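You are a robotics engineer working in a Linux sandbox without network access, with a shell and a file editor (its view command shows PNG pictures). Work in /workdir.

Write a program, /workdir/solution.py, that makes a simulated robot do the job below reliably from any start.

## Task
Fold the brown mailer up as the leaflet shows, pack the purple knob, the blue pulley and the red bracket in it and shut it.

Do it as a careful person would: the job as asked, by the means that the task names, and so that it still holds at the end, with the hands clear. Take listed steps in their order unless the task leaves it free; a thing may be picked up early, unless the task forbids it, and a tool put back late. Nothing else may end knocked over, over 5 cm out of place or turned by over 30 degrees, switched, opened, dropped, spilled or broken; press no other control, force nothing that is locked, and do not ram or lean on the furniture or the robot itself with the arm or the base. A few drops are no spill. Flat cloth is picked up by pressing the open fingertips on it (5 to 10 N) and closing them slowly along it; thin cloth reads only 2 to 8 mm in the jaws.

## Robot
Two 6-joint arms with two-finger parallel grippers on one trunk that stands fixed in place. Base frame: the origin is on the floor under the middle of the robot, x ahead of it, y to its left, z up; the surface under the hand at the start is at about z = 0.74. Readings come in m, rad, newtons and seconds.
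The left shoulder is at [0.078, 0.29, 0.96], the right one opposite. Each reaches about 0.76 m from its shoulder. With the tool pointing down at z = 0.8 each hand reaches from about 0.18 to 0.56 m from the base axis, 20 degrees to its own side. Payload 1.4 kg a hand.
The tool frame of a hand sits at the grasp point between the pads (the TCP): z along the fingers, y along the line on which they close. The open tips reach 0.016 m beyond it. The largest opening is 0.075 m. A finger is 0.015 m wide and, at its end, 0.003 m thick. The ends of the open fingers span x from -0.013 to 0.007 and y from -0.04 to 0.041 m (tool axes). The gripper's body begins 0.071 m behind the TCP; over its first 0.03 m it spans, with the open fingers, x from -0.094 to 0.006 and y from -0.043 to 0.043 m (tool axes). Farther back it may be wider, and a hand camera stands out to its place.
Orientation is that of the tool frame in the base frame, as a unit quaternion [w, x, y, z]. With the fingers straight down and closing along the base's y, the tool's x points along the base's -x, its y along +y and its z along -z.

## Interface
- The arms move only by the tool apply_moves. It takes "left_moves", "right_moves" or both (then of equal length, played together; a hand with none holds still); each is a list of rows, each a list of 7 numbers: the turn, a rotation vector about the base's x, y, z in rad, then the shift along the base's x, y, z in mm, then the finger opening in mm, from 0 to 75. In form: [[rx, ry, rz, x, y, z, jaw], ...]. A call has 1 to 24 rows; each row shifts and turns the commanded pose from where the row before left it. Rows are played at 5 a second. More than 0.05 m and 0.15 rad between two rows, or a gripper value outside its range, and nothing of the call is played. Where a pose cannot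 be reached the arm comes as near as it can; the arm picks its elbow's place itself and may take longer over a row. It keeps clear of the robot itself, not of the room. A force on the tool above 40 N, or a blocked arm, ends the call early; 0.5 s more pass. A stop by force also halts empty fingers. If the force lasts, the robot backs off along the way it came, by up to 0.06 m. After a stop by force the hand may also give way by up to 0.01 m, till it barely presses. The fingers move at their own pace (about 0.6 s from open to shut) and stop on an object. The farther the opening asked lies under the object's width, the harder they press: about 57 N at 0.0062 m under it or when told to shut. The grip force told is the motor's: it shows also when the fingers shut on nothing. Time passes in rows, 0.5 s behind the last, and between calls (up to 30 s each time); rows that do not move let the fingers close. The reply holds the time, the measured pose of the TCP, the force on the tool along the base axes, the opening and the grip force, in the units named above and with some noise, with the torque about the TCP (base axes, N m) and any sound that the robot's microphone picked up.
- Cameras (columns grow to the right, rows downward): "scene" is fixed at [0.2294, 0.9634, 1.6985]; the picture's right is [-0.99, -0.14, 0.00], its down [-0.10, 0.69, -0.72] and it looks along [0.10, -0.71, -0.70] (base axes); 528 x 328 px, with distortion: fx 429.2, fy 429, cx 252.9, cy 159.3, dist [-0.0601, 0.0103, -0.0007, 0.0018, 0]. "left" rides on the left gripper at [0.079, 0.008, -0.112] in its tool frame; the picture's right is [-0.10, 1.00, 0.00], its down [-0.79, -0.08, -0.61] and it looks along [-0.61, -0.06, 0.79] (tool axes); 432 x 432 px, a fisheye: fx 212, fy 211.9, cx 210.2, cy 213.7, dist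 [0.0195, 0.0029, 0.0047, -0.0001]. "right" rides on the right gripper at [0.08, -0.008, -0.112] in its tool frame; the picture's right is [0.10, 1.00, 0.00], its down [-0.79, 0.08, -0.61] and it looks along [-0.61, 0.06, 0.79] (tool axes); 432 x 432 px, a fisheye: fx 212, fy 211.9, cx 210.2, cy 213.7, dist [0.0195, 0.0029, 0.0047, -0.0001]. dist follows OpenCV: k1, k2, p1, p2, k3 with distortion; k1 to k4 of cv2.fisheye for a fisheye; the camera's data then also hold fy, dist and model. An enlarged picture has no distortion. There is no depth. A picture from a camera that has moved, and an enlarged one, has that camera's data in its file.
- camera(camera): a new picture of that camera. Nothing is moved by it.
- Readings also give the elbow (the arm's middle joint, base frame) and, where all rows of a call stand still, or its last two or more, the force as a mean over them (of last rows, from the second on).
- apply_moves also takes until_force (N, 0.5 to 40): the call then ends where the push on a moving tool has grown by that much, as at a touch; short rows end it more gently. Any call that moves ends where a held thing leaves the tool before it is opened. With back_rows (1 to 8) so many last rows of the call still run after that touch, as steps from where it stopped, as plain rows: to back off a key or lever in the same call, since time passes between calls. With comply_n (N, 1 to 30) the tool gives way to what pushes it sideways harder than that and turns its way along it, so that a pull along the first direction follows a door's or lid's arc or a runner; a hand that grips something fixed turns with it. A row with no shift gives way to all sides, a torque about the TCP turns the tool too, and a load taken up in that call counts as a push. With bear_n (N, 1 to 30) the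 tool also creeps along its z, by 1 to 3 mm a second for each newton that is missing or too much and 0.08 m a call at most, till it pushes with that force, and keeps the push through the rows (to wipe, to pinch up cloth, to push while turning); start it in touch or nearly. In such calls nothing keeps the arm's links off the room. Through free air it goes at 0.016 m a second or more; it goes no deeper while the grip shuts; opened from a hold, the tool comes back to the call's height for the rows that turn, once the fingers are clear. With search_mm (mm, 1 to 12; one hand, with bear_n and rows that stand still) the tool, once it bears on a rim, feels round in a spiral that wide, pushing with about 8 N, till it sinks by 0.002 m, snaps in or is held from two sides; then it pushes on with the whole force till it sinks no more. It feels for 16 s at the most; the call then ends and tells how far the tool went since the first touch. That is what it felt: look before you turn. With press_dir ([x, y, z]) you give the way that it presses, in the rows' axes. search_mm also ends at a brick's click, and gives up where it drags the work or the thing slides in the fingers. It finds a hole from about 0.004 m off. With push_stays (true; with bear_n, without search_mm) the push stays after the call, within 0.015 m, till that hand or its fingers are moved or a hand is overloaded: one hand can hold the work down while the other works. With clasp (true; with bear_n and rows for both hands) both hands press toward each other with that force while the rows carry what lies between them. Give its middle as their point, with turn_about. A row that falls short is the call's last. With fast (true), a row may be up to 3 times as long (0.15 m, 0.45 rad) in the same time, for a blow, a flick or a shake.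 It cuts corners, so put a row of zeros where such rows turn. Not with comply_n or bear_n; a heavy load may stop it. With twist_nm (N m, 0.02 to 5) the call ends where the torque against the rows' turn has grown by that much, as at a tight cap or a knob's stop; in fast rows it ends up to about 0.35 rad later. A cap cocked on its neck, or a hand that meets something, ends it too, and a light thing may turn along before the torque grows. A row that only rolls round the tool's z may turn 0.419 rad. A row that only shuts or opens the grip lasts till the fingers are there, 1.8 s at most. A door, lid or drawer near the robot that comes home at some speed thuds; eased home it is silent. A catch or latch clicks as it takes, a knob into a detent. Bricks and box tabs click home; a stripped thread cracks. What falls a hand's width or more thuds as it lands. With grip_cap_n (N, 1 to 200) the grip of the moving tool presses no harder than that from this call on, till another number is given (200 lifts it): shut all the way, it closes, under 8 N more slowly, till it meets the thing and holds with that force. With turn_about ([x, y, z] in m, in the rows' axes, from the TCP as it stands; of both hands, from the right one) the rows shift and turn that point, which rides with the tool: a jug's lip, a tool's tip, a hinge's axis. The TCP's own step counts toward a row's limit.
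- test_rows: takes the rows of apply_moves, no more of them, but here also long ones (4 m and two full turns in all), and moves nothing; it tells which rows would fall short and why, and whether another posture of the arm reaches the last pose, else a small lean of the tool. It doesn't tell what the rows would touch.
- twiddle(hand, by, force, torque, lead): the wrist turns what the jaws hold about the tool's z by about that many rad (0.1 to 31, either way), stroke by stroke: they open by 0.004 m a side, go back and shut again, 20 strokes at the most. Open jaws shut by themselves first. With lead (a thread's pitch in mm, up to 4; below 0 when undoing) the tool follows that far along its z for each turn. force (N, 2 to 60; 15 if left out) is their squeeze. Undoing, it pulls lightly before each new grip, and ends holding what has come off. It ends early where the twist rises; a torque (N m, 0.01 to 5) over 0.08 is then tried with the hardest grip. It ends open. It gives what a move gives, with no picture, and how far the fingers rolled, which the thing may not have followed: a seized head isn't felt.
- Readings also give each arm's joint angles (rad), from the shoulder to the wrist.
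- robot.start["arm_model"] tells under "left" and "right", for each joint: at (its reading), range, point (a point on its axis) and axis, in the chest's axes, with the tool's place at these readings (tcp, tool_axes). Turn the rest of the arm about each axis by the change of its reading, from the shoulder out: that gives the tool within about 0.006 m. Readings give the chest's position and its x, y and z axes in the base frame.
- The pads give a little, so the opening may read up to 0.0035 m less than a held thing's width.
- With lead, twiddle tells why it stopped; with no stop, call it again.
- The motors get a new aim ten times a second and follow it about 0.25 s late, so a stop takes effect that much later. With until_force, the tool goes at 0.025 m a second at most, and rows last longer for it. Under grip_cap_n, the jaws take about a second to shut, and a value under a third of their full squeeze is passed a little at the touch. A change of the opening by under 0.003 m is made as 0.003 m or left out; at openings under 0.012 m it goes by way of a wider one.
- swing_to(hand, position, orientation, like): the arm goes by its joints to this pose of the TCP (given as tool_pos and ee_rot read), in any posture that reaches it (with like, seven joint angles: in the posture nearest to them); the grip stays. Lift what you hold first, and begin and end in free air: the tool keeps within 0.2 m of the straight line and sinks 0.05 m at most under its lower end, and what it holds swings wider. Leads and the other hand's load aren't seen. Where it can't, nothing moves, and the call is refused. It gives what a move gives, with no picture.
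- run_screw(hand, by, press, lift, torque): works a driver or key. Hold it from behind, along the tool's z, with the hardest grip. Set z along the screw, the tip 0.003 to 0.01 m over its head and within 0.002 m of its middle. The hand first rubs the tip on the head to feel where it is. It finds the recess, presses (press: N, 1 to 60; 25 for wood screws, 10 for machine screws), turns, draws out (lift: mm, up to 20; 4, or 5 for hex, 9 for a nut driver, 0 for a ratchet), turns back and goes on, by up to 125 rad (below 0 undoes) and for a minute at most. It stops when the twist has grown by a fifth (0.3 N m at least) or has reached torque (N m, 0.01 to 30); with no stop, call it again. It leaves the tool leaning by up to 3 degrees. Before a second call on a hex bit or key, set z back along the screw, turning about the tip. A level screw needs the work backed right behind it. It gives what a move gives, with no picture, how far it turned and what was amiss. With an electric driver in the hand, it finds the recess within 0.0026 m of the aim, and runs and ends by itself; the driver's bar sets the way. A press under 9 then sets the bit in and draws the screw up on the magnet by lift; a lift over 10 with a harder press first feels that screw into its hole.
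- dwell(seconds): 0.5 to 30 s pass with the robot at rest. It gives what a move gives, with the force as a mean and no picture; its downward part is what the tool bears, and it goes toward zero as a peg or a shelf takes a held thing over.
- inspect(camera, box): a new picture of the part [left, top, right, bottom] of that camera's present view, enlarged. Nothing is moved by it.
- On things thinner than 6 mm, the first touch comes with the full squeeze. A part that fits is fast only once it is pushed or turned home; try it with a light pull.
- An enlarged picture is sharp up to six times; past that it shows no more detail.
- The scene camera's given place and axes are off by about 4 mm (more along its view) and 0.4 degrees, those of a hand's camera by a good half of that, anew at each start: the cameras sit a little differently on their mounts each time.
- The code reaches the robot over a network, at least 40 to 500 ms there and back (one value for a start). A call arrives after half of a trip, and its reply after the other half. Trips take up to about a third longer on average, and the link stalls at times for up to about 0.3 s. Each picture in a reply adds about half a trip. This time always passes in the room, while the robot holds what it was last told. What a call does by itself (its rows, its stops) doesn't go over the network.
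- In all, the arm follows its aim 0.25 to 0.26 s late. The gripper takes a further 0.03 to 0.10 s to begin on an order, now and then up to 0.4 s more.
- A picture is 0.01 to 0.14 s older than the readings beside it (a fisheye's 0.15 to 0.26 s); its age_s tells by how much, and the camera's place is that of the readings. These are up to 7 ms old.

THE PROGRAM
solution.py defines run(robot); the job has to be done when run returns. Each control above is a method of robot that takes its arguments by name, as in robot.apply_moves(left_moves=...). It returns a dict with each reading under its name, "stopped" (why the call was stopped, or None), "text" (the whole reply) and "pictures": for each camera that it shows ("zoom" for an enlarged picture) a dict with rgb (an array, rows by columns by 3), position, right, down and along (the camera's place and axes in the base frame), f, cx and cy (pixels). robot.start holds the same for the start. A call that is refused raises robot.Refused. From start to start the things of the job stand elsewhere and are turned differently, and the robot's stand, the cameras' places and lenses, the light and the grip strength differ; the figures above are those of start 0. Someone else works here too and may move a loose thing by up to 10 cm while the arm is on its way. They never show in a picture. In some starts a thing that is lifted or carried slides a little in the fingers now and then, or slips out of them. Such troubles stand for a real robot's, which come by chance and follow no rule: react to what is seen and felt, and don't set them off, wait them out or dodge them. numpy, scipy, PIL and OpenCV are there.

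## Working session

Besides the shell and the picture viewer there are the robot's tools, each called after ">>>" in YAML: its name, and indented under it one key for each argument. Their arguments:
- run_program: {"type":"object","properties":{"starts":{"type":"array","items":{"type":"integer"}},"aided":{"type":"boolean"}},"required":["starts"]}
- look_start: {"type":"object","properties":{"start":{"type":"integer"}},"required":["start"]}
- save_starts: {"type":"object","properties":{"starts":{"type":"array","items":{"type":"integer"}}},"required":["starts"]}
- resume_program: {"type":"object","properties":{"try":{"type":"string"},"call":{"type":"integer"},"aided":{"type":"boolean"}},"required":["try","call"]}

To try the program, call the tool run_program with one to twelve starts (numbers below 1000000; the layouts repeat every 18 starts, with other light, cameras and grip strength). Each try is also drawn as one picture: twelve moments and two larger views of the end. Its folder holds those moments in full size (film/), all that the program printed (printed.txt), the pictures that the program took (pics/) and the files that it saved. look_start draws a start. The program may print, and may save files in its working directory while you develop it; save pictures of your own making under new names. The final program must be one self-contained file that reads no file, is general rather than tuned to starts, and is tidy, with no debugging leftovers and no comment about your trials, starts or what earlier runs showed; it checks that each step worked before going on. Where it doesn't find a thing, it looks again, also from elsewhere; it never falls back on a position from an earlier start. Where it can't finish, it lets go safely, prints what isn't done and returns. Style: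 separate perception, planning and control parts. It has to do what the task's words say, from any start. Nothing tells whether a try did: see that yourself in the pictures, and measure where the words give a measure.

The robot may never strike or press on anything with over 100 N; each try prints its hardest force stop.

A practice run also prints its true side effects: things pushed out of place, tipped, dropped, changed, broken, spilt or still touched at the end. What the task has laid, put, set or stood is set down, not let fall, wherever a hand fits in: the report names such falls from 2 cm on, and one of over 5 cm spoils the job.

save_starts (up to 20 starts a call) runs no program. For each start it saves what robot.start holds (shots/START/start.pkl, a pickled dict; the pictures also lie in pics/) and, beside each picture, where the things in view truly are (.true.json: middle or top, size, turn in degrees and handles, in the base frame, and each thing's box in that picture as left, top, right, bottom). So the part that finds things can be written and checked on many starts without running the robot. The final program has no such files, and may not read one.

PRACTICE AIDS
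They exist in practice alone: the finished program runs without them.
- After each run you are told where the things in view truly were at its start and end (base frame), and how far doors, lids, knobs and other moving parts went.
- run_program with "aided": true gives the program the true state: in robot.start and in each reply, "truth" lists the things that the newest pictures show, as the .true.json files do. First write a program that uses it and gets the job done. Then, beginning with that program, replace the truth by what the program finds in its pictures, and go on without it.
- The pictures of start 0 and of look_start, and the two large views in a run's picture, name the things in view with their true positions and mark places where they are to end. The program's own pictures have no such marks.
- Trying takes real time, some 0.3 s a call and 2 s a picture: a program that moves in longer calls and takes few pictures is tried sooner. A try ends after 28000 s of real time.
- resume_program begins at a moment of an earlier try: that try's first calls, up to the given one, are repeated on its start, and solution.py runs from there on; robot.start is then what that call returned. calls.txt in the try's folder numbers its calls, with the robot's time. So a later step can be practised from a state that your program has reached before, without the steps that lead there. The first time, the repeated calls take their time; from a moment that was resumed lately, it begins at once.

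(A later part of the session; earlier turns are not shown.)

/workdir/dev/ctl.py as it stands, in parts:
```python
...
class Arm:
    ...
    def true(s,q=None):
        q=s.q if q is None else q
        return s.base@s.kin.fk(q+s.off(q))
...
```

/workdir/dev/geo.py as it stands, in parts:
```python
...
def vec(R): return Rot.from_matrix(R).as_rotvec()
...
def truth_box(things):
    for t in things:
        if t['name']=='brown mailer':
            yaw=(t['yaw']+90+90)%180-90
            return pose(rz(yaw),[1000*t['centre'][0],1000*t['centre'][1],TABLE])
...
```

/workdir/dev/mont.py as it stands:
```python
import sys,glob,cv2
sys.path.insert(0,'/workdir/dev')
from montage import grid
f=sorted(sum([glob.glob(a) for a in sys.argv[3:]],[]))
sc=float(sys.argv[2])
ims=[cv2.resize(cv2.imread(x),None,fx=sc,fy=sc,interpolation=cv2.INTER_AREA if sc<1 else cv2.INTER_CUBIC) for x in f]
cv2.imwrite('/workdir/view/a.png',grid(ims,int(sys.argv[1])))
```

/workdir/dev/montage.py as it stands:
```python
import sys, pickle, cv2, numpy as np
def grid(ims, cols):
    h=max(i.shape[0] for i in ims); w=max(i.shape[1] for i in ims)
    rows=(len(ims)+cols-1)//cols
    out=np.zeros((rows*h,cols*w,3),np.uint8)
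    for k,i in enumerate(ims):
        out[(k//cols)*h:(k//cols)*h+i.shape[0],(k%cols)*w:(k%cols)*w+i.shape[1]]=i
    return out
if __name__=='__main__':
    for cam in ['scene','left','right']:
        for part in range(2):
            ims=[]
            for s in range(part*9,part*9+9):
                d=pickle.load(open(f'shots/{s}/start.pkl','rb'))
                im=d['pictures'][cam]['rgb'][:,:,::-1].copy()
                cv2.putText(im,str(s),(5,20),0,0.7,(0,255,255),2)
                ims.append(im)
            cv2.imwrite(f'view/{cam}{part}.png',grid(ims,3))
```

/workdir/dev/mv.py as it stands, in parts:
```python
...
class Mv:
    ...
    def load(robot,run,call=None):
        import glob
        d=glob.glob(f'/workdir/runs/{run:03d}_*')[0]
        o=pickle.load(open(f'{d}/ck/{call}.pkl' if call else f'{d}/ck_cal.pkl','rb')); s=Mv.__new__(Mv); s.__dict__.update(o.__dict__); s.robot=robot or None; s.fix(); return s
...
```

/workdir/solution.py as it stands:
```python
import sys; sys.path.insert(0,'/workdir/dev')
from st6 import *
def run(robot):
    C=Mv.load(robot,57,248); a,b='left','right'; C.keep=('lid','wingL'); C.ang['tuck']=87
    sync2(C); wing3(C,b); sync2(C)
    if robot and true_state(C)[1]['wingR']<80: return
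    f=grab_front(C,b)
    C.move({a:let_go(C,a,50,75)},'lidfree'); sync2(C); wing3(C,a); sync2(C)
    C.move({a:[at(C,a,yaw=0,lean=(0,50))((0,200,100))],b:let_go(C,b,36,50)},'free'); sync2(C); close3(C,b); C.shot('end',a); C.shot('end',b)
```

```bash
cd /workdir; R=$(ls -d runs/*|tail -1); grep -v '  > w' $R/log.txt; python3 dev/mont.py 3 1 "$R/s_*.png"
```

```text
[250 t393] w0 r:e(2,-0,5) F(2,-0,1) w58.3 tuck=87 box(-0,-0,-0) 
[252 t395] w44 r:e(-2,2,-5) F(5,-5,-1) l:e(-3,2,-6) F(0,2,6) w2.2 wingL=3 wingR=41 box(-2,1,-2) 
[254 t397] w86 r:e(1,2,-2) F(3,-3,-1) l:e(-3,0,-6) F(1,3,6) w2.2 wingR=88 box(-2,1,-2) 
[256 t399] w120 r:e(2,1,-2) F(3,-3,-1) l:e(-4,1,-6) F(-1,3,6) w2.2 wingR=126 box(-1,1,-1) 
[258 t401] wover r:e(0,-3,-3) F(-3,-2,1) l:e(-2,3,-6) F(-0,-0,5) w2.2 wingR=162 box(-0,1,-0) 
[261 t410] woff r:e(5,-1,-2) F(4,-2,-2) l:e(-2,3,-6) F(-1,-0,5) w2.2 wingL=1 wingR=96 box(-0,1,-0) 
[265 t420] ffork r:e(2,-1,-4) F(-1,-2,2)  box(0,-0,0) 
[267 t423] fgrab r:e(1,-2,-4) F(0,-0,11) w2.2  box(0,-0,0) 
[269 t426] lidfree l:e(-1,-0,0) F(-0,-1,-1) wingL=4 box(0,-0,0) 
[271 t428] w0 l:e(-2,-1,2) F(4,1,-0)  box(-0,-0,0) 
[273 t430] w44 l:e(-8,-2,-3) F(5,4,-2) r:e(2,-1,-4) F(-3,-3,9) w2.2 front=91 lid=6 wingL=41 back=93 box(1,1,0) tilt1
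[275 t432] w86 l:e(-5,-4,0) F(3,3,0) r:e(1,-0,-4) F(-2,-3,9) w2.2 lid=1 wingL=92 back=91 box(1,1,0) 
[277 t434] w120 l:e(-0,-1,1) F(3,2,-2) r:e(1,-1,-4) F(-0,-3,9) w2.2 lid=-1 wingL=118 box(1,1,0) 
[279 t436] wover l:e(2,5,1) F(-2,4,1) r:e(3,-3,-4) F(-1,-0,9) w2.2 lid=2 wingL=159 back=89 box(1,-0,-1) 
[282 t445] woff l:e(0,0,3) F(3,1,-1) r:e(3,-3,-4) F(-2,-1,9) w2.2 lid=-1 wingL=94 box(2,-0,-1) 
[283 t449] free l:e(-5,0,-1) F(3,-0,-1) r:e(1,-1,-2) F(-2,-0,-1)  box(0,-0,-0) 
[284 t452] c0 r:e(1,-4,-5) F(-7,-3,-3)  box(0,0,-0) 
[284 t452]   > c0 back=89.9 lid=-1.0 tuck=87.1 wingL=94.3 wingR=95.5 [0.0, 0.0, 0.0] [0.0, -0.0, -0.0]
[284 t452] J [32, 32, 32]
[286 t454] caged r:e(-1,-5,-16) F(-1,-2,2) lid=4 tuck=150 box(-1,-0,-0) 
[286 t454]   > caged back=90.0 lid=4.4 tuck=150.4 wingL=94.3 wingR=95.4 [-0.0, 0.0, 0.0] [-0.0, -0.0, -0.0]
[286 t454] J [32, 30, 25]
[288 t457] c36 r:e(17,-5,-0) F(4,3,5) r(-1,-3,-1) w29.5 lid=20 tuck=148 back=91 box(-4,1,-0) 
[288 t457]   > c36 back=91.2 lid=19.9 tuck=148.4 wingL=94.3 wingR=95.4 [-3.0, 1.0, 0.0] [0.0, -0.0, -0.0]
[288 t457] J [25, 27, 28]
[290 t460] c76 r:e(10,1,7) F(-2,-2,6) r(0,-2,-0) w31.9 lid=68 tuck=146 box(-1,4,-1) 
[290 t460]   > c76 back=91.2 lid=67.9 tuck=146.3 wingL=94.2 wingR=95.4 [-1.0, 4.0, 0.0] [-0.0, -0.0, -1.0]
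[290 t460] J [29, 30, 32, 34]
[292 t463] rel r:e(13,1,-2) F(-2,-1,2) r(0,-2,0) lid=73 tuck=102 box(-8,4,-1) 
[292 t463]   > rel back=91.1 lid=72.7 tuck=101.8 wingL=94.2 wingR=95.4 [-8.0, 4.0, -0.0] [0.0, -0.0, -1.0]
[292 t463] J [50, 62]
[294 t465] shut r:e(13,-1,-3) F(-1,-1,17) r(-1,-3,0) front=89 lid=91 tuck=93 box(-8,4,-1) 
[294 t465]   > shut back=91.0 lid=91.0 tuck=92.6 wingL=94.2 wingR=95.4 [-8.0, 4.0, -0.0] [-0.0, -0.0, -1.0]
[294 t465] J [62, 62, 62, 62, 62]
[295 t471]   > held back=91.0 lid=91.0 tuck=92.5 wingL=94.2 wingR=95.4 [-8.0, 4.0, -0.0] [-0.0, -0.0, -1.0]
[296 t474] up r:e(4,-1,-2) F(0,-0,-2)  box(-9,4,-1) 
[296 t474]   > up back=91.0 lid=91.0 tuck=91.7 wingL=94.2 wingR=95.4 [-9.0, 4.0, -0.0] [0.0, -0.0, -1.0]
[296 t474] J [62, 62]
[297 t479]   > free back=91.0 lid=91.0 tuck=91.7 wingL=94.2 wingR=95.4 [-9.0, 4.0, -0.0] [0.0, -0.0, -1.0]
```

View /workdir/view/a.png

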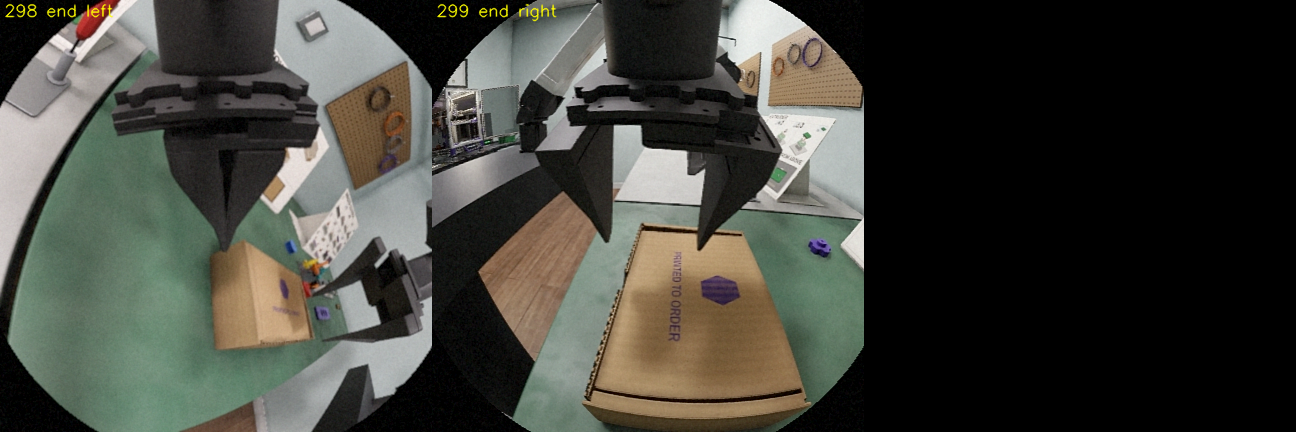

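```bash
cd /workdir
for r in 022 025 038 039 040 041 042 043 049 050 051 052 053 054; do echo "== $r"; tail -n +3 runs/${r}_*/solution.py; done
```

```text
== 022
def run(robot):
    C=Mv.load(robot,21,20); h='left'; R=49; N=8
    f=at(C,h,yaw=0,lean=(-18,8),jaw=46,finger=1); P=lambda x,z:(197,86+x,z)
    up,down=hold(C,'right',165,10,force=18,yaw=0,lean=(-18,22),jaw=0)
    C.move({h:[f(P(R,0),push=(0,-N,-3))],'right':down[1:]},'pre')
    for a in (5,10,15,20,25,30,36,42):
        C.move({h:[f(P(R*cosd(a),R*sind(a)),push=(0,-N,0),step=4)]},f'a{a}')
        if robot: C.log('tip',round(R*sind(a)+local_err(C,h)[2],1),'card',round(R*sind(truth_angles(C)['wingL']),1))
    C.move({h:[f(P(R*cosd(42)+5,R*sind(42))),f(P(60,30))]},'off')
== 025
def run(robot):
    C=Mv.load(robot,22,30); back_pinch(C)
== 038
def run(robot):
    C=Mv.load(robot,22,30); back3(C)
== 039
def run(robot):
    C=Mv.load(robot,38,42); g=Wing(C,'left',179.9); g.dv=4.6; back_rest(C,g); front3(C)
== 040
def run(robot):
    C=Mv.load(robot,38,40); g=Wing(C,'left',179.9); g.dv=4.6; C.locate(); back_over(C,g); front_pinch(C,g)
== 041
def run(robot):
    C=Mv.load(robot,40,52); g=Wing(C,'left',179.9); g.dv=4.6; front_tilt(C,g); front_pinch(C,g)
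== 042
def run(robot):
    C=Mv.load(robot,41,64); B,A,e=true_state(C); C.B=flat(B); C.ang=dict(front=85,back=78); f=Front(C,'right',40,26,25)
    C.move({'right':[f(85,push=(0,0,-12))]},'hold'); sync(C,f)
    ears(C,'left'); sync(C); flap(C,'left',f,u=-26)
== 043
def run(robot):
    C=Mv.load(robot,40,46); g=Wing(C,'left',181); g.dv=4.6; back_crease(C,g); front_tilt(C,g); f=front_pinch(C,g)
    C.ang=dict(front=85,back=81); C.move({'right':[f(85,push=(0,0,-12))]}); sync(C,f); ears(C,'left'); sync(C); nudge(C,'left'); sync(C); flap(C,'left',f,u=-24)
== 049
def run(robot):
    C=Mv.load(robot,43,48); h,o='left','right'; g=Wing(C,'left',179.9); g.dv=4.6; fore=30
    C.touch=('wingL','lid','back'); C.ang=dict(back=135,lid=0,wingL=0); p=at(C,o,yaw=-55,lean=(0,22))
    def k(a,F,dz=0):
        n=np.array([-sind(a-8),0,cosd(a-8)]) if 0 else np.array([-sind(a+6),0,cosd(a+6)])
        return p((61.5+49*cosd(a)+1.4*sind(a)+(4+dz)*sind(a),30,1.4+49*sind(a)-(1.4+dz)*cosd(a)),push=F*n,step=30 if dz else 8)
    C.move({o:[p((42,130,70)),k(135,0,16),k(136,3)]},'land'); full(C,'land')
    for a,F in ((141,7),(145,11),(149,15),(153,19)):
        C.move({o:[k(a,F)],h:[g(a,-2,fore,lid=-6,push=(0.35*F,0,-4))]},f'F{F}',ang=dict(back=a,lid=-4),wait=8); full(C,'F')
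    C.dwell(6); full(C,'held'); C.shot('held',o)
    C.move({o:[k(146,0),k(140,0,25),p((36,130,70)),p((30,230,100))],h:[g(142,0,fore,lid=-6,push=(0,0,-5))]},'off',ang=dict(back=136,lid=0))
    C.move({h:[g(125,0,fore,lid=-4,push=(0,0,-4)),g(105,0,fore,lid=-3,push=(0,0,-2)),g(92,2,fore,lid=-1)],o:[at(C,o,yaw=-40,lean=(-15,25))((-110,190,160))]},'90',ang=dict(back=90,lid=-1))
    C.move({h:let_go(C,h)},'let go'); full(C,'free')
== 050
def run(robot):
    C=Mv.load(robot,46,142); sync(C); h,o='left','right'; C.touch=('innerL','outerL','topL','fearL','bearL','front')
    b=C.arm[o]; b.cmd=tool_read(C.r,o); b.qg=b.q.copy(); b.goal=b.true()
    a=C.arm[h]; G=a.true(); Z=lambda F,J=0,T=G:Aim(T,J,np.array([0,0,-F*1.]),10)
    p=at(C,o,yaw=-60,lean=(-10,25))
    C.move({h:[Z(8)],o:[p((10,200,110)),p((-95,150,110)),p((-90,55,45))]},'pre')
    C.move({o:[p((-74,55,42),step=8),p((-67,55,42),push=(3,0,0),step=8)]},'front',wait=3); full(C,'front')
    for F in (14,20): C.move({h:[Z(F)]},f'down{F}',wait=4); full(C,'down')
    C.move({h:[Z(20)]},'cap20',wait=6,grip_cap_n=22); full(C,'cap20')
    for r in (-8,8):
        T=about(app(G,[0,0,5]),C.B[:3,0],np.radians(r))@G; C.move({h:[Z(12,0,T)]},f'roll{r}',wait=4); full(C,'roll')
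    C.move({h:[Z(0,16)]},'open',wait=4); full(C,'open')
== 051
def run(robot):
    C=Mv.load(robot,50,158); sync(C); h,o='left','right'; C.touch=('innerL','outerL','topL','fearL','bearL','front'); C.ang.update(back=83.5,front=83,topL=74,innerL=105)
    a=C.arm[h]; G=a.true(); p=at(C,h,yaw=-80,lean=(-18,0))
    C.move({h:[Aim(G,30,np.zeros(3),20),Aim(G@pose(None,[0,0,-60]),30,np.zeros(3),20),p((-10,93,80))],o:[at(C,o,yaw=-60,lean=(-10,25))((-100,140,100))]},'pre',grip_cap_n=200); full(C,'pre')
    C.move({h:[p((-5,93,62),step=6),p((-5,93,61),push=(0,0,-4))]},'land',wait=2); full(C,'land')
    for F in (8,13,19): C.move({h:[p((-5,93,61),push=(0,0,-F))]},f'F{F}',wait=3); full(C,'F')
    C.dwell(5); full(C,'held'); C.dwell(5); full(C,'held'); C.shot('held',o)
    C.move({h:[p((-5,93,62)),p((-10,93,85))]},'off'); full(C,'off')
== 052
def run(robot):
    C=Mv.load(robot,51,171); sync(C); h,o='left','right'; C.ang.update(back=87.8,front=86.5,topL=83,innerL=97)
    H=grab_wall(C,h); C.move({h:[H(0,10)]})
    ears2(C,o); full(C,'ears','R')
    side(C,o,H); press_top(C,o)
== 053
def run(robot):
    C=Mv.load(robot,52,199); h,o='right','left'; n='R'
    p=at(C,h,lean=(-24,0))
    def go(aims,tag,**kw):
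        C.move(aims,tag,**kw); full(C,tag,n)
        if robot:
            B,a,e=true_state(C); T=mir(h,inv(B)@C.arm[h].true()); w=1000*C.r[h+'_grip_width']; C.log('   in',np.round(app(T,[0,-w/2,16]),1),'out',np.round(app(T,[0,w/2,16]),1),C.r[h+'_grip_force'])
    go({h:[p((-22,99.7-17,22),jaw=34),p((-22,99.7-17,3),jaw=34,step=6),p((-22,99.7-17,3),jaw=34,push=(0,0,-6))]},'low',wait=2)
    go({h:[p((-22,99.7-17,5),jaw=34),p((-22,99.7-12,5),jaw=20),p((-22,95,5),jaw=0)]},'shut',wait=4)
    go({h:[p((-22,95,5),jaw=0)]},'shut',wait=2)
    if robot and C.r[h+'_grip_width']>0.0105: return
    go({h:[p((-22,95,5),jaw=30),p((-22,95,5),jaw=30),p((-28,95,70),jaw=30)]},'open')
    p=at(C,h,yaw=-70,lean=(-18,0))
    go({h:[p((-10,93,80))]},'pre')
    go({h:[p((-5,93,62),step=6),p((-5,93,61),push=(0,0,-19))]},'press',wait=5)
    go({h:[p((-5,93,62)),p((-10,93,85))]},'off')
== 054
def run(robot):
    C=Mv.load(robot,53,213); a,b='left','right'; C.ang.update(back=88.5,front=88.7,lid=0,topR=83,innerR=97)
    C.move({b:[at(C,b,yaw=-30,lean=(0,30))((-80,190,140))]},'away'); sync(C); H=Rigid(C,a); G=pose(None,[372,0,TABLE])
    C.move({a:[H(B=pose(None,[0,0,3])@C.B),H(B=pose(None,[0,0,3])@G),H(B=G)]},'placed'); C.B=G
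    C.move({a:let_go(C,a)},'free'); sync(C)
    k=lid_hold(C,a)
    tuck(C,b); wing(C,b)
    f=grab_front(C,b)
    C.move({a:[k(0,0),k(0,50),k(0,50),k(75,50)]},'lidfree'); sync(C); wing(C,a)
    backstop(C,a)
    C.move({b:let_go(C,b,36,50)},'free'); close(C,b); C.snap('end'); C.shot('end',b)
```

```bash
cd /workdir; cat > /tmp/t.py <<'E'
import sys,json; sys.path.insert(0,'/workdir/dev')
from geo import *
for s in range(18):
    th={}
    for c in ['scene','left','right']:
        for t in json.load(open(f'shots/{s}/pics/000_{c}.true.json'))['things']: th[t['name']]=t
    B=truth_box(th.values()); f=lambda n:(np.round(1000*np.array(th[n]['centre'][:2])).astype(int).tolist()+[round(th[n]['yaw'])]) if n in th else None
    print(s,np.round(B[:2,3]).astype(int),round(np.degrees(vec(B[:3,:3])[2])),'knob',f('purple knob'),'pulley',f('blue pulley'),'bracket',f('red bracket'))
    if s in(0,): 
        for n,t in th.items():
            if 'mailer' not in n: print('   ',n,t['centre'],t['size'])
E
python3 /tmp/t.py; cat dev/topv.py
```

```text
0 [273  50] -21 knob [479, 291, 9] pulley [318, -201, -165] bracket [453, -226, -50]
    purple knob [0.479, 0.291, 0.75] [0.044, 0.046, 0.02]
    blue pulley [0.318, -0.201, 0.75] [0.042, 0.042, 0.02]
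    red bracket [0.453, -0.226, 0.75] [0.044, 0.044, 0.02]
    crank [0.356, -0.31, 0.766] [0.06, 0.02, 0.046]
    spool pinion [0.426, -0.296, 0.774] [0.027, 0.027, 0.061]
1 [350 -34] -13 knob [526, 186, -100] pulley [433, -296, -69] bracket [284, -303, 160]
2 [334 -41] -17 knob [512, 137, -25] pulley [494, -355, 173] bracket [346, -380, 149]
3 [389  52] -17 knob [637, 262, 110] pulley [462, -197, -128] bracket [375, -237, -28]
4 [320 -10] 19 knob [521, 238, -118] pulley [534, -234, 15] bracket [287, -295, 56]
5 [ 279 -103] 7 knob [529, 101, -85] pulley [413, -350, 91] bracket [512, -269, 156]
6 [303  69] 1 knob [469, 276, -79] pulley [396, -212, -71] bracket [497, -188, -152]
7 [306 -10] -26 knob [511, 165, 126] pulley [425, -283, 157] bracket [344, -264, -168]
8 [262 -45] 12 knob [536, 225, -166] pulley [521, -147, -118] bracket [489, -226, -36]
9 [329  55] -23 knob [509, 237, 167] pulley [555, -232, -51] bracket [389, -203, 54]
10 [277 174] 5 knob [406, 378, -165] pulley [563, -15, 131] bracket [371, -174, 1]
11 [253 -44] -8 knob [511, 213, 32] pulley [536, -252, -135] bracket [425, -301, -179]
12 [355  -9] 37 knob [619, 214, -129] pulley [280, -224, 66] bracket [534, -237, -96]
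13 [369  -2] -7 knob [638, 151, -125] pulley [572, -274, 41] bracket [464, -272, 70]
14 [327 101] -8 knob [488, 296, -76] pulley [379, -214, 84] bracket [459, -208, 30]
15 [252 252] 18 knob [203, 532, 65] pulley [420, 90, 65] bracket [350, -79, 15]
16 [286  96] -21 knob [506, 277, 40] pulley [436, -224, -147] bracket [216, -187, -112]
17 [374 -89] 2 knob [559, 200, -150] pulley [263, -311, 73] bracket [521, -280, 109]
from geo import *
import pickle,sys
ims=[]
for s in map(int,sys.argv[1:]):
    d=pickle.load(open(f'/workdir/shots/{s}/start.pkl','rb')); c=Cam(d['pictures']['scene'])
    X,Y=np.meshgrid(np.arange(800,60,-2.5),np.arange(750,-650,-2.5),indexing='ij')
    px=c.proj(np.stack([X,Y,X*0+TABLE],-1)).astype('f4'); im=cv2.remap(c.rgb[:,:,::-1].copy(),px[...,0],px[...,1],cv2.INTER_LINEAR)
    im=(255*(im/255)**0.75).astype(np.uint8)
    for x in range(100,800,100):
        for y in range(-600,800,100): cv2.circle(im,(int((750-y)/2.5),int((800-x)/2.5)),2 if y==0 or x==400 else 1,(0,255,255),-1)
    cv2.putText(im,str(s),(4,20),0,0.7,(0,255,255),2); ims.append(im)
while len(ims)%3: ims.append(ims[0]*0)
cv2.imwrite('/workdir/view/a.png',np.vstack([np.hstack(ims[i:i+3]) for i in range(0,len(ims),3)]))
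```

```bash
cd /workdir; python3 - <<'E'
import cv2,pickle,numpy as np
ims=[]
for s in (0,3,5,10,13,15):
    d=pickle.load(open(f'shots/{s}/start.pkl','rb'))
    im=d['pictures']['scene']['rgb'][:,:,::-1].copy(); cv2.putText(im,str(s),(5,20),0,0.7,(0,255,255),2); ims.append(im)
cv2.imwrite('view/a.png',np.vstack([np.hstack(ims[:3]),np.hstack(ims[3:])]))
E
```

```text
(no output)
```

View /workdir/view/a.png

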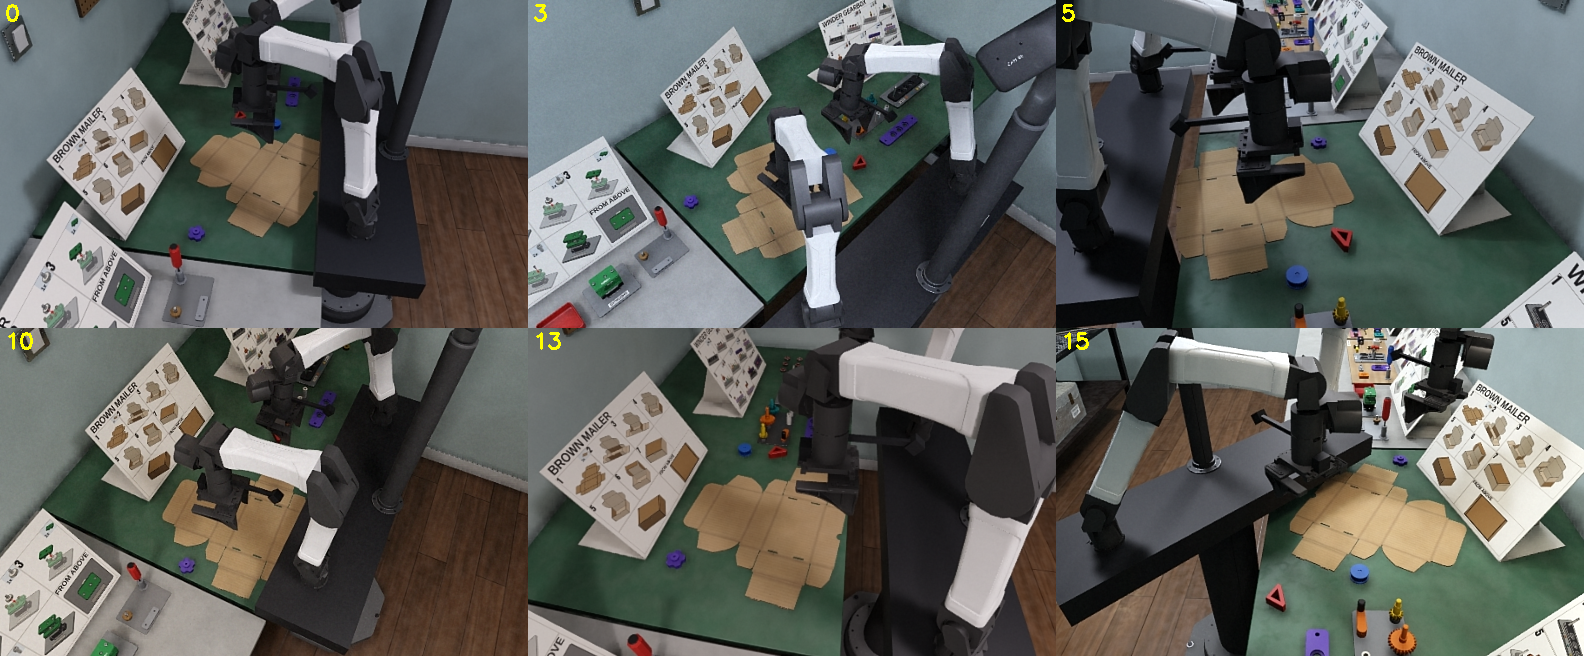

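```bash
cd /workdir; python3 dev/topv.py 15 10 12 0 5 16
```

```text
(no output)
```

View /workdir/view/a.png

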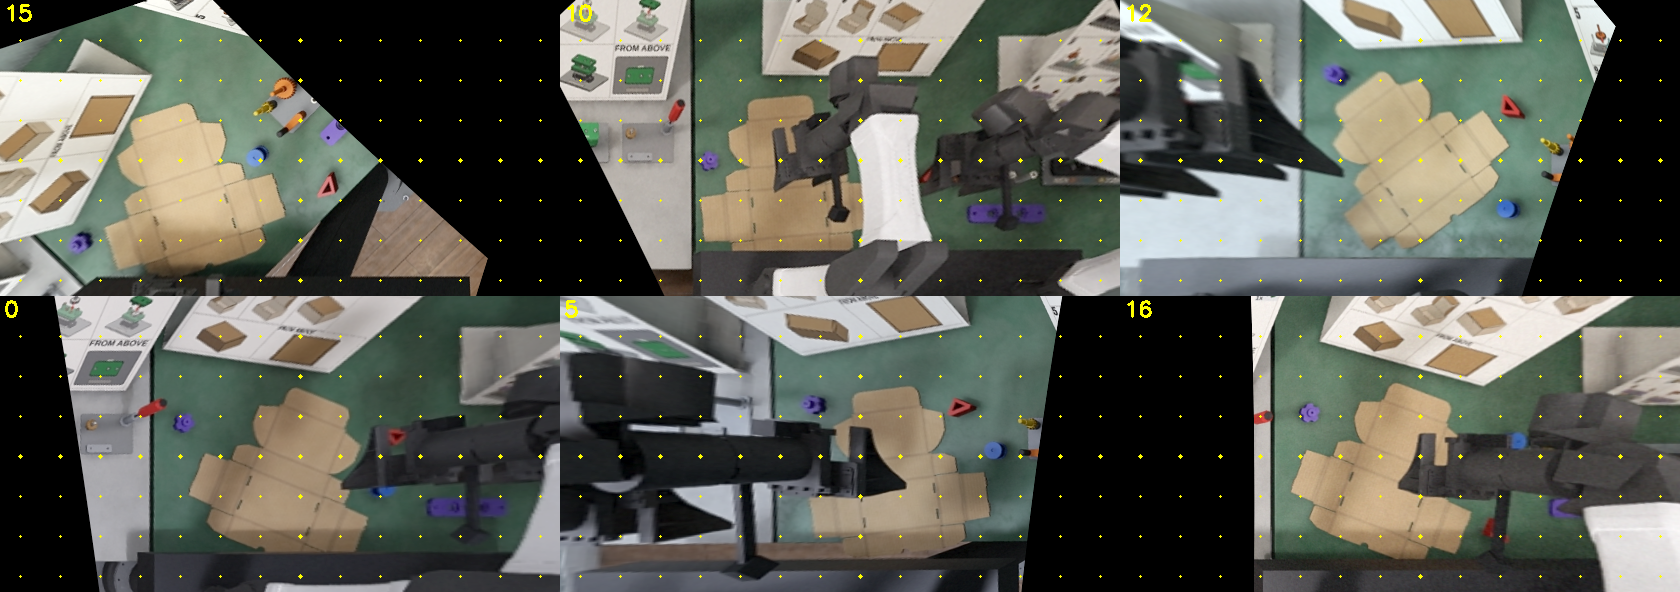

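```bash
cd /workdir; grep -h '!!\|TEST' runs/*/log.txt | cut -c1-420 | sed 's/^\[[^]]*\]//' | sort | uniq -c | sort -rn | head -14; head -5 runs/060_start13/calls.txt | cut -c1-300; python3 - <<'E'
import pickle
d=pickle.load(open('shots/13/start.pkl','rb')); print(d.keys()); print({k:v for k,v in d['pictures']['left'].items() if k!='rgb'})
import sys; sys.path.insert(0,'dev')
o=pickle.load(open('runs/060_start13/ck/294.pkl','rb')); print(o.r['text'][:1500])
E
```

```text
      6  !! None {'stops so far': '2, the hardest at 50 N'}
      3  !!  {'the left forearm leant on something, up to 6 N': ''}
      2  !!  {'heard': 'click, click'}
      1  TEST edge left hand would fall short: row 1, 2, 3 (row 1: the arm would meet the other arm; short by 0.01 m and 0.017 rad; no clear posture reaches the last pose from here; it does with the tool turned by [0.0, -0.262, 0.017] rad about the base axes)
      1  !! {'left hand out of reach, approached as far as the arm can': 'row 13 (row 13: the arm would meet the other arm; short by 0.001 m and 0.087 rad)'}
      1  !! {'left hand out of reach, approached as far as the arm can': "row 2 (row 2: the arm would meet the robot's body; short by 0.004 m and 0.017 rad)"}
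      1  !! stopped in row 9 (left hand): the force on the tool passed its limit at 42 N (the readings are from after the stop); the commanded pose is now the measured one {'stopped in row 9 (left hand)': 'the force on the tool passed its limit at 42 N (the readings are from after the stop); the commanded pose is now the measured one'}
      1  !! stopped in row 8 (right hand): the arm was blocked (hand on something outside); the commanded pose is now the measured one {'stopped in row 8 (right hand)': 'the arm was blocked (hand on something outside); the commanded pose is now the measured one'}
      1  !! stopped in row 7 (right hand): the force on the tool passed its limit at 41 N (the readings are from after the stop); the commanded pose is now the measured one {'stopped in row 7 (right hand)': 'the force on the tool passed its limit at 41 N (the readings are from after the stop); the commanded pose is now the measured one'}
      1  !! stopped in row 7 (right hand): the arm was blocked (hand on something outside); the commanded pose is now the measured one {'stopped in row 7 (right hand)': 'the arm was blocked (hand on something outside); the commanded pose is now the measured one'}
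      1  !! stopped in row 7 (left hand): the force on the tool passed its limit at 50 N (the readings are from after the stop); the commanded pose is now the measured one {'stops so far': '1, the hardest at 50 N', 'stopped in row 7 (left hand)': 'the force on the tool passed its limit at 50 N (the readings are from after the stop); the commanded pose is now the measured one'}
      1  !! stopped in row 6 (right hand): the arm was blocked (hand on something outside); the commanded pose is now the measured one {'stopped in row 6 (right hand)': 'the arm was blocked (hand on something outside); the commanded pose is now the measured one'}
      1  !! stopped in row 4 (right hand): the held thing left the tool; the commanded pose is now the measured one {'stopped in row 4 (right hand)': 'the held thing left the tool; the commanded pose is now the measured one'}
      1  !! stopped in row 4 (right hand): the force on the tool passed its limit at 40 N (the readings are from after the stop); the commanded pose is now the measured one {'stopped in row 4 (right hand)': 'the force on the tool passed its limit at 40 N (the readings are from after the stop); the commanded pose is now the measured one'}
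1 2.7 s apply_moves
2 4.5 s apply_moves
3 4.8 s camera
4 5.2 s camera
5 9.1 s apply_moves
dict_keys(['stopped', 'text', 't', 'left_tool_pos', 'left_ee_rot', 'left_wrist_force', 'left_moment', 'left_grip_width', 'left_grip_force', 'left_joint angles', 'left_elbow', 'right_tool_pos', 'right_ee_rot', 'right_wrist_force', 'right_moment', 'right_grip_width', 'right_grip_force', 'right_joint angles', 'right_elbow', 'chest position', 'chest axes', 'pictures', 'arm_model'])
{'position': array([0.1781, 0.1002, 1.1095]), 'right': array([ 0.1017,  0.9948, -0.009 ]), 'down': array([ 0.783 , -0.0745,  0.6176]), 'along': array([ 0.6138, -0.0698, -0.7864]), 'f': 212.0, 'cx': 210.2, 'cy': 213.7, 'fy': 211.9, 'dist': array([ 0.0195,  0.0029,  0.0047, -0.0001]), 'model': 'fisheye', 'age_s': 0.193}
t: 465.2
left_tool_pos: [0.3789, 0.2146, 0.8454]
left_ee_rot: [0.014, 0.047, 0.905, -0.422]
left_wrist_force: [1.7, 0.1, -0.2]
left_moment: [-0.06, 0.01, 0.04]
left_grip_width: 0.0
left_grip_force: 42.0
left_joint angles: [-0.106, 0.618, 0.0, 1.815, 0.855, 0.707, -0.278]
left_elbow: [0.2321, 0.318, 1.1748]
right_tool_pos: [0.342, -0.0121, 0.8076]
right_ee_rot: [0.116, -0.656, 0.728, 0.159]
right_wrist_force: [-1.3, -1.3, 16.8]
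right_moment: [0.12, -0.82, -0.01]
right_grip_width: 0.0617
right_grip_force: 0.0
right_joint angles: [0.733, 0.571, 0.0, 1.792, 0.536, 1.253, -0.695]
right_elbow: [0.1809, -0.1911, 1.182]
right joints allow a turn about the tool's z of: [2.793, -1.396]
chest position: [-0.0002, -0.0, 0.9601]
chest axes: [[1.0, 0.0, 0.0003], [0.0, 1.0, 0.0], [-0.0003, 0.0, 1.0]]
```

```bash
cd /workdir; cat > /tmp/t.py <<'E'
import sys,json,pickle; sys.path.insert(0,'/workdir/dev')
from geo import *
rows={n:[] for n in('purple knob','blue pulley','red bracket')}
for s in range(18):
    d=pickle.load(open(f'shots/{s}/start.pkl','rb'))
    for c in ['left','right']:
        for t in json.load(open(f'shots/{s}/pics/000_{c}.true.json'))['things']:
            if t['name'] in rows:
                k=[v for kk,v in t.items() if 'box' in kk][0]; x,y=int((k[0]+k[2])/2),int((k[1]+k[3])/2)
                if 30<x<400 and 30<y<400: rows[t['name']].append((k[2]-k[0],cv2.resize(d['pictures'][c]['rgb'][y-26:y+26,x-26:x+26,::-1],None,fx=3,fy=3,interpolation=cv2.INTER_CUBIC)))
out=[]
for n,v in rows.items():
    v=[i for _,i in sorted(v,key=lambda t:-t[0])][:9]; v+=[v[0]*0]*(9-len(v)); out.append(np.hstack(v))
cv2.imwrite('view/a.png',np.vstack(out))
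print([t for t in json.load(open(f'shots/0/pics/000_right.true.json'))['things'] if t['name'] in rows])
E
python3 /tmp/t.py
```

```text
Traceback (most recent call last):
  File "/tmp/t.py", line 9, in <module>
    k=[v for kk,v in t.items() if 'box' in kk][0]; x,y=int((k[0]+k[2])/2),int((k[1]+k[3])/2)
      ~~~~~~~~~~~~~~~~~~~~~~~~~~~~~~~~~~~~~~~~^^^
IndexError: list index out of range
```

View /workdir/view/a.png

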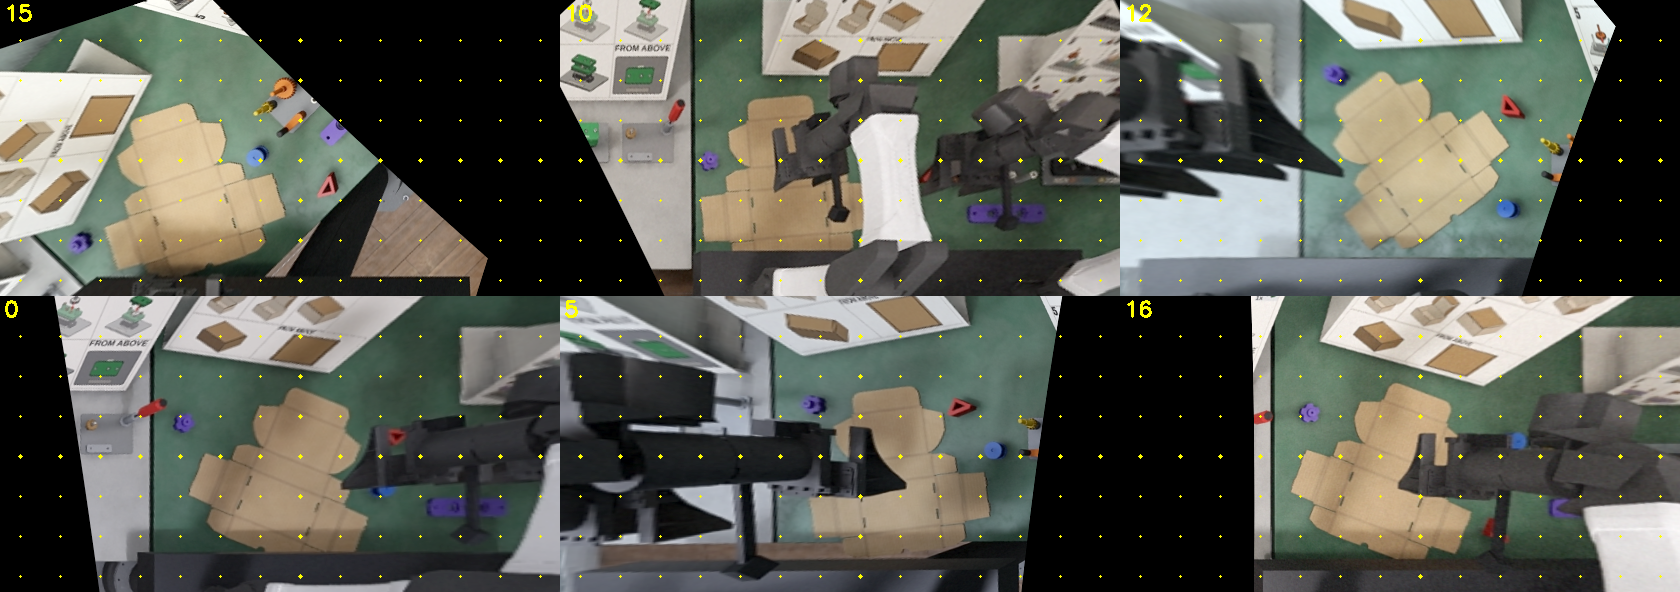

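```bash
cd /workdir; python3 - <<'E'
import json
print([t for t in json.load(open(f'shots/0/pics/000_right.true.json'))['things'] if t['name'] in ('purple knob','blue pulley','red bracket')])
E
sed -i "s/if 'box' in kk\]/if isinstance(v,list) and len(v)==4 and isinstance(v[0],(int,float))]/" /tmp/t.py; python3 /tmp/t.py >/dev/null; grep -B3 -A3 'out of reach' runs/029*/log.txt runs/028*/log.txt | cut -c1-260 | head -20
```

```text
[{'name': 'purple knob', 'centre': [0.479, 0.291, 0.75], 'size': [0.044, 0.046, 0.02], 'yaw': 9.0, 'tilt': 0, 'foot_top_z': [0.74, 0.76], 'box': [362, 219, 379, 236]}, {'name': 'blue pulley', 'centre': [0.318, -0.201, 0.75], 'size': [0.042, 0.042, 0.02], 'yaw': -165.0, 'tilt': 0, 'foot_top_z': [0.74, 0.759], 'box': [137, 113, 170, 146]}, {'name': 'red bracket', 'centre': [0.453, -0.226, 0.75], 'size': [0.044, 0.044, 0.02], 'yaw': -50.0, 'tilt': 0, 'foot_top_z': [0.74, 0.76], 'box': [126, 185, 161, 209]}]
runs/029_start13/log.txt-[56 t98] touch l:e(-4,4,3) F(-1,1,14) r:e(-6,-6,-6) F(-5,-5,32)  box(0,0,0) 
runs/029_start13/log.txt-[56 t98] level left 3.2
runs/029_start13/log.txt-[57 t99] edge l:e(8,11,1) F(-9,4,4) r(1,-0,2) r:e(-8,-7,-8) F(-3,-6,32)  box(3,2,-1) 
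runs/029_start13/log.txt:[58 t100] !!  {'left hand out of reach, approached as far as the arm can': 'row 2 (row 2: the arm would meet the other arm; short by 0.006 m and 0.0 rad)'}
runs/029_start13/log.txt-[58 t100] carry l:e(-3,10,-35) F(-7,0,-2) r(2,-0,2) w29.8  box(3,2,-1) 
runs/029_start13/log.txt-[59 t102] off l:e(-3,-0,-34) F(3,-1,0) r(0,-2,1) r:e(-3,-5,-5) F(-7,-5,30)  box(3,2,-1) 
runs/029_start13/log.txt-[60 t104] !! stopped in row 9 (left hand): the force on the tool passed its limit at 42 N (the readings are from after the stop); the commanded pose is now the measured one {'stopped in row 9 (left hand)': 'the force on the tool passedTraceback (most recent call last):
  File "/tmp/t.py", line 9, in <module>
    k=[v for kk,v in t.items() if isinstance(v,list) and len(v)==4 and isinstance(v[0],(int,float))][0]; x,y=int((k[0]+k[2])/2),int((k[1]+k[3])/2)
      ~~~~~~~~~~~~~~~~~~~~~~~~~~~~~~~~~~~~~~~~~~~~~~~~~~~~~~~~~~~~~~~~~~~~~~~~~~~~~~~~~~~~~~~~~~~~~~^^^
IndexError: list index out of range
```

View /workdir/view/a.png

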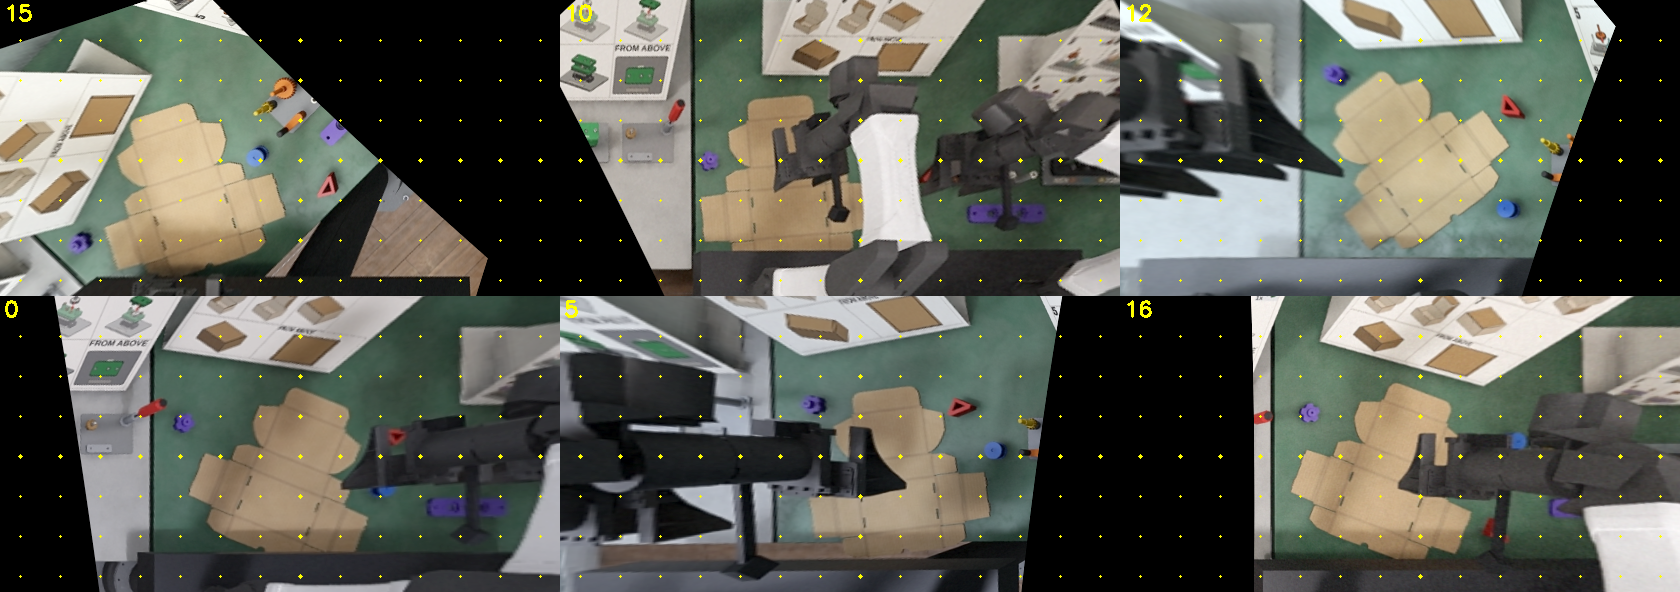

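```bash
cd /workdir; sed -i "s/if t\['name'\] in rows:$/if t['name'] in rows and 'box' in t:/" /tmp/t.py; python3 /tmp/t.py >/dev/null && echo ok
```

```text
ok
```

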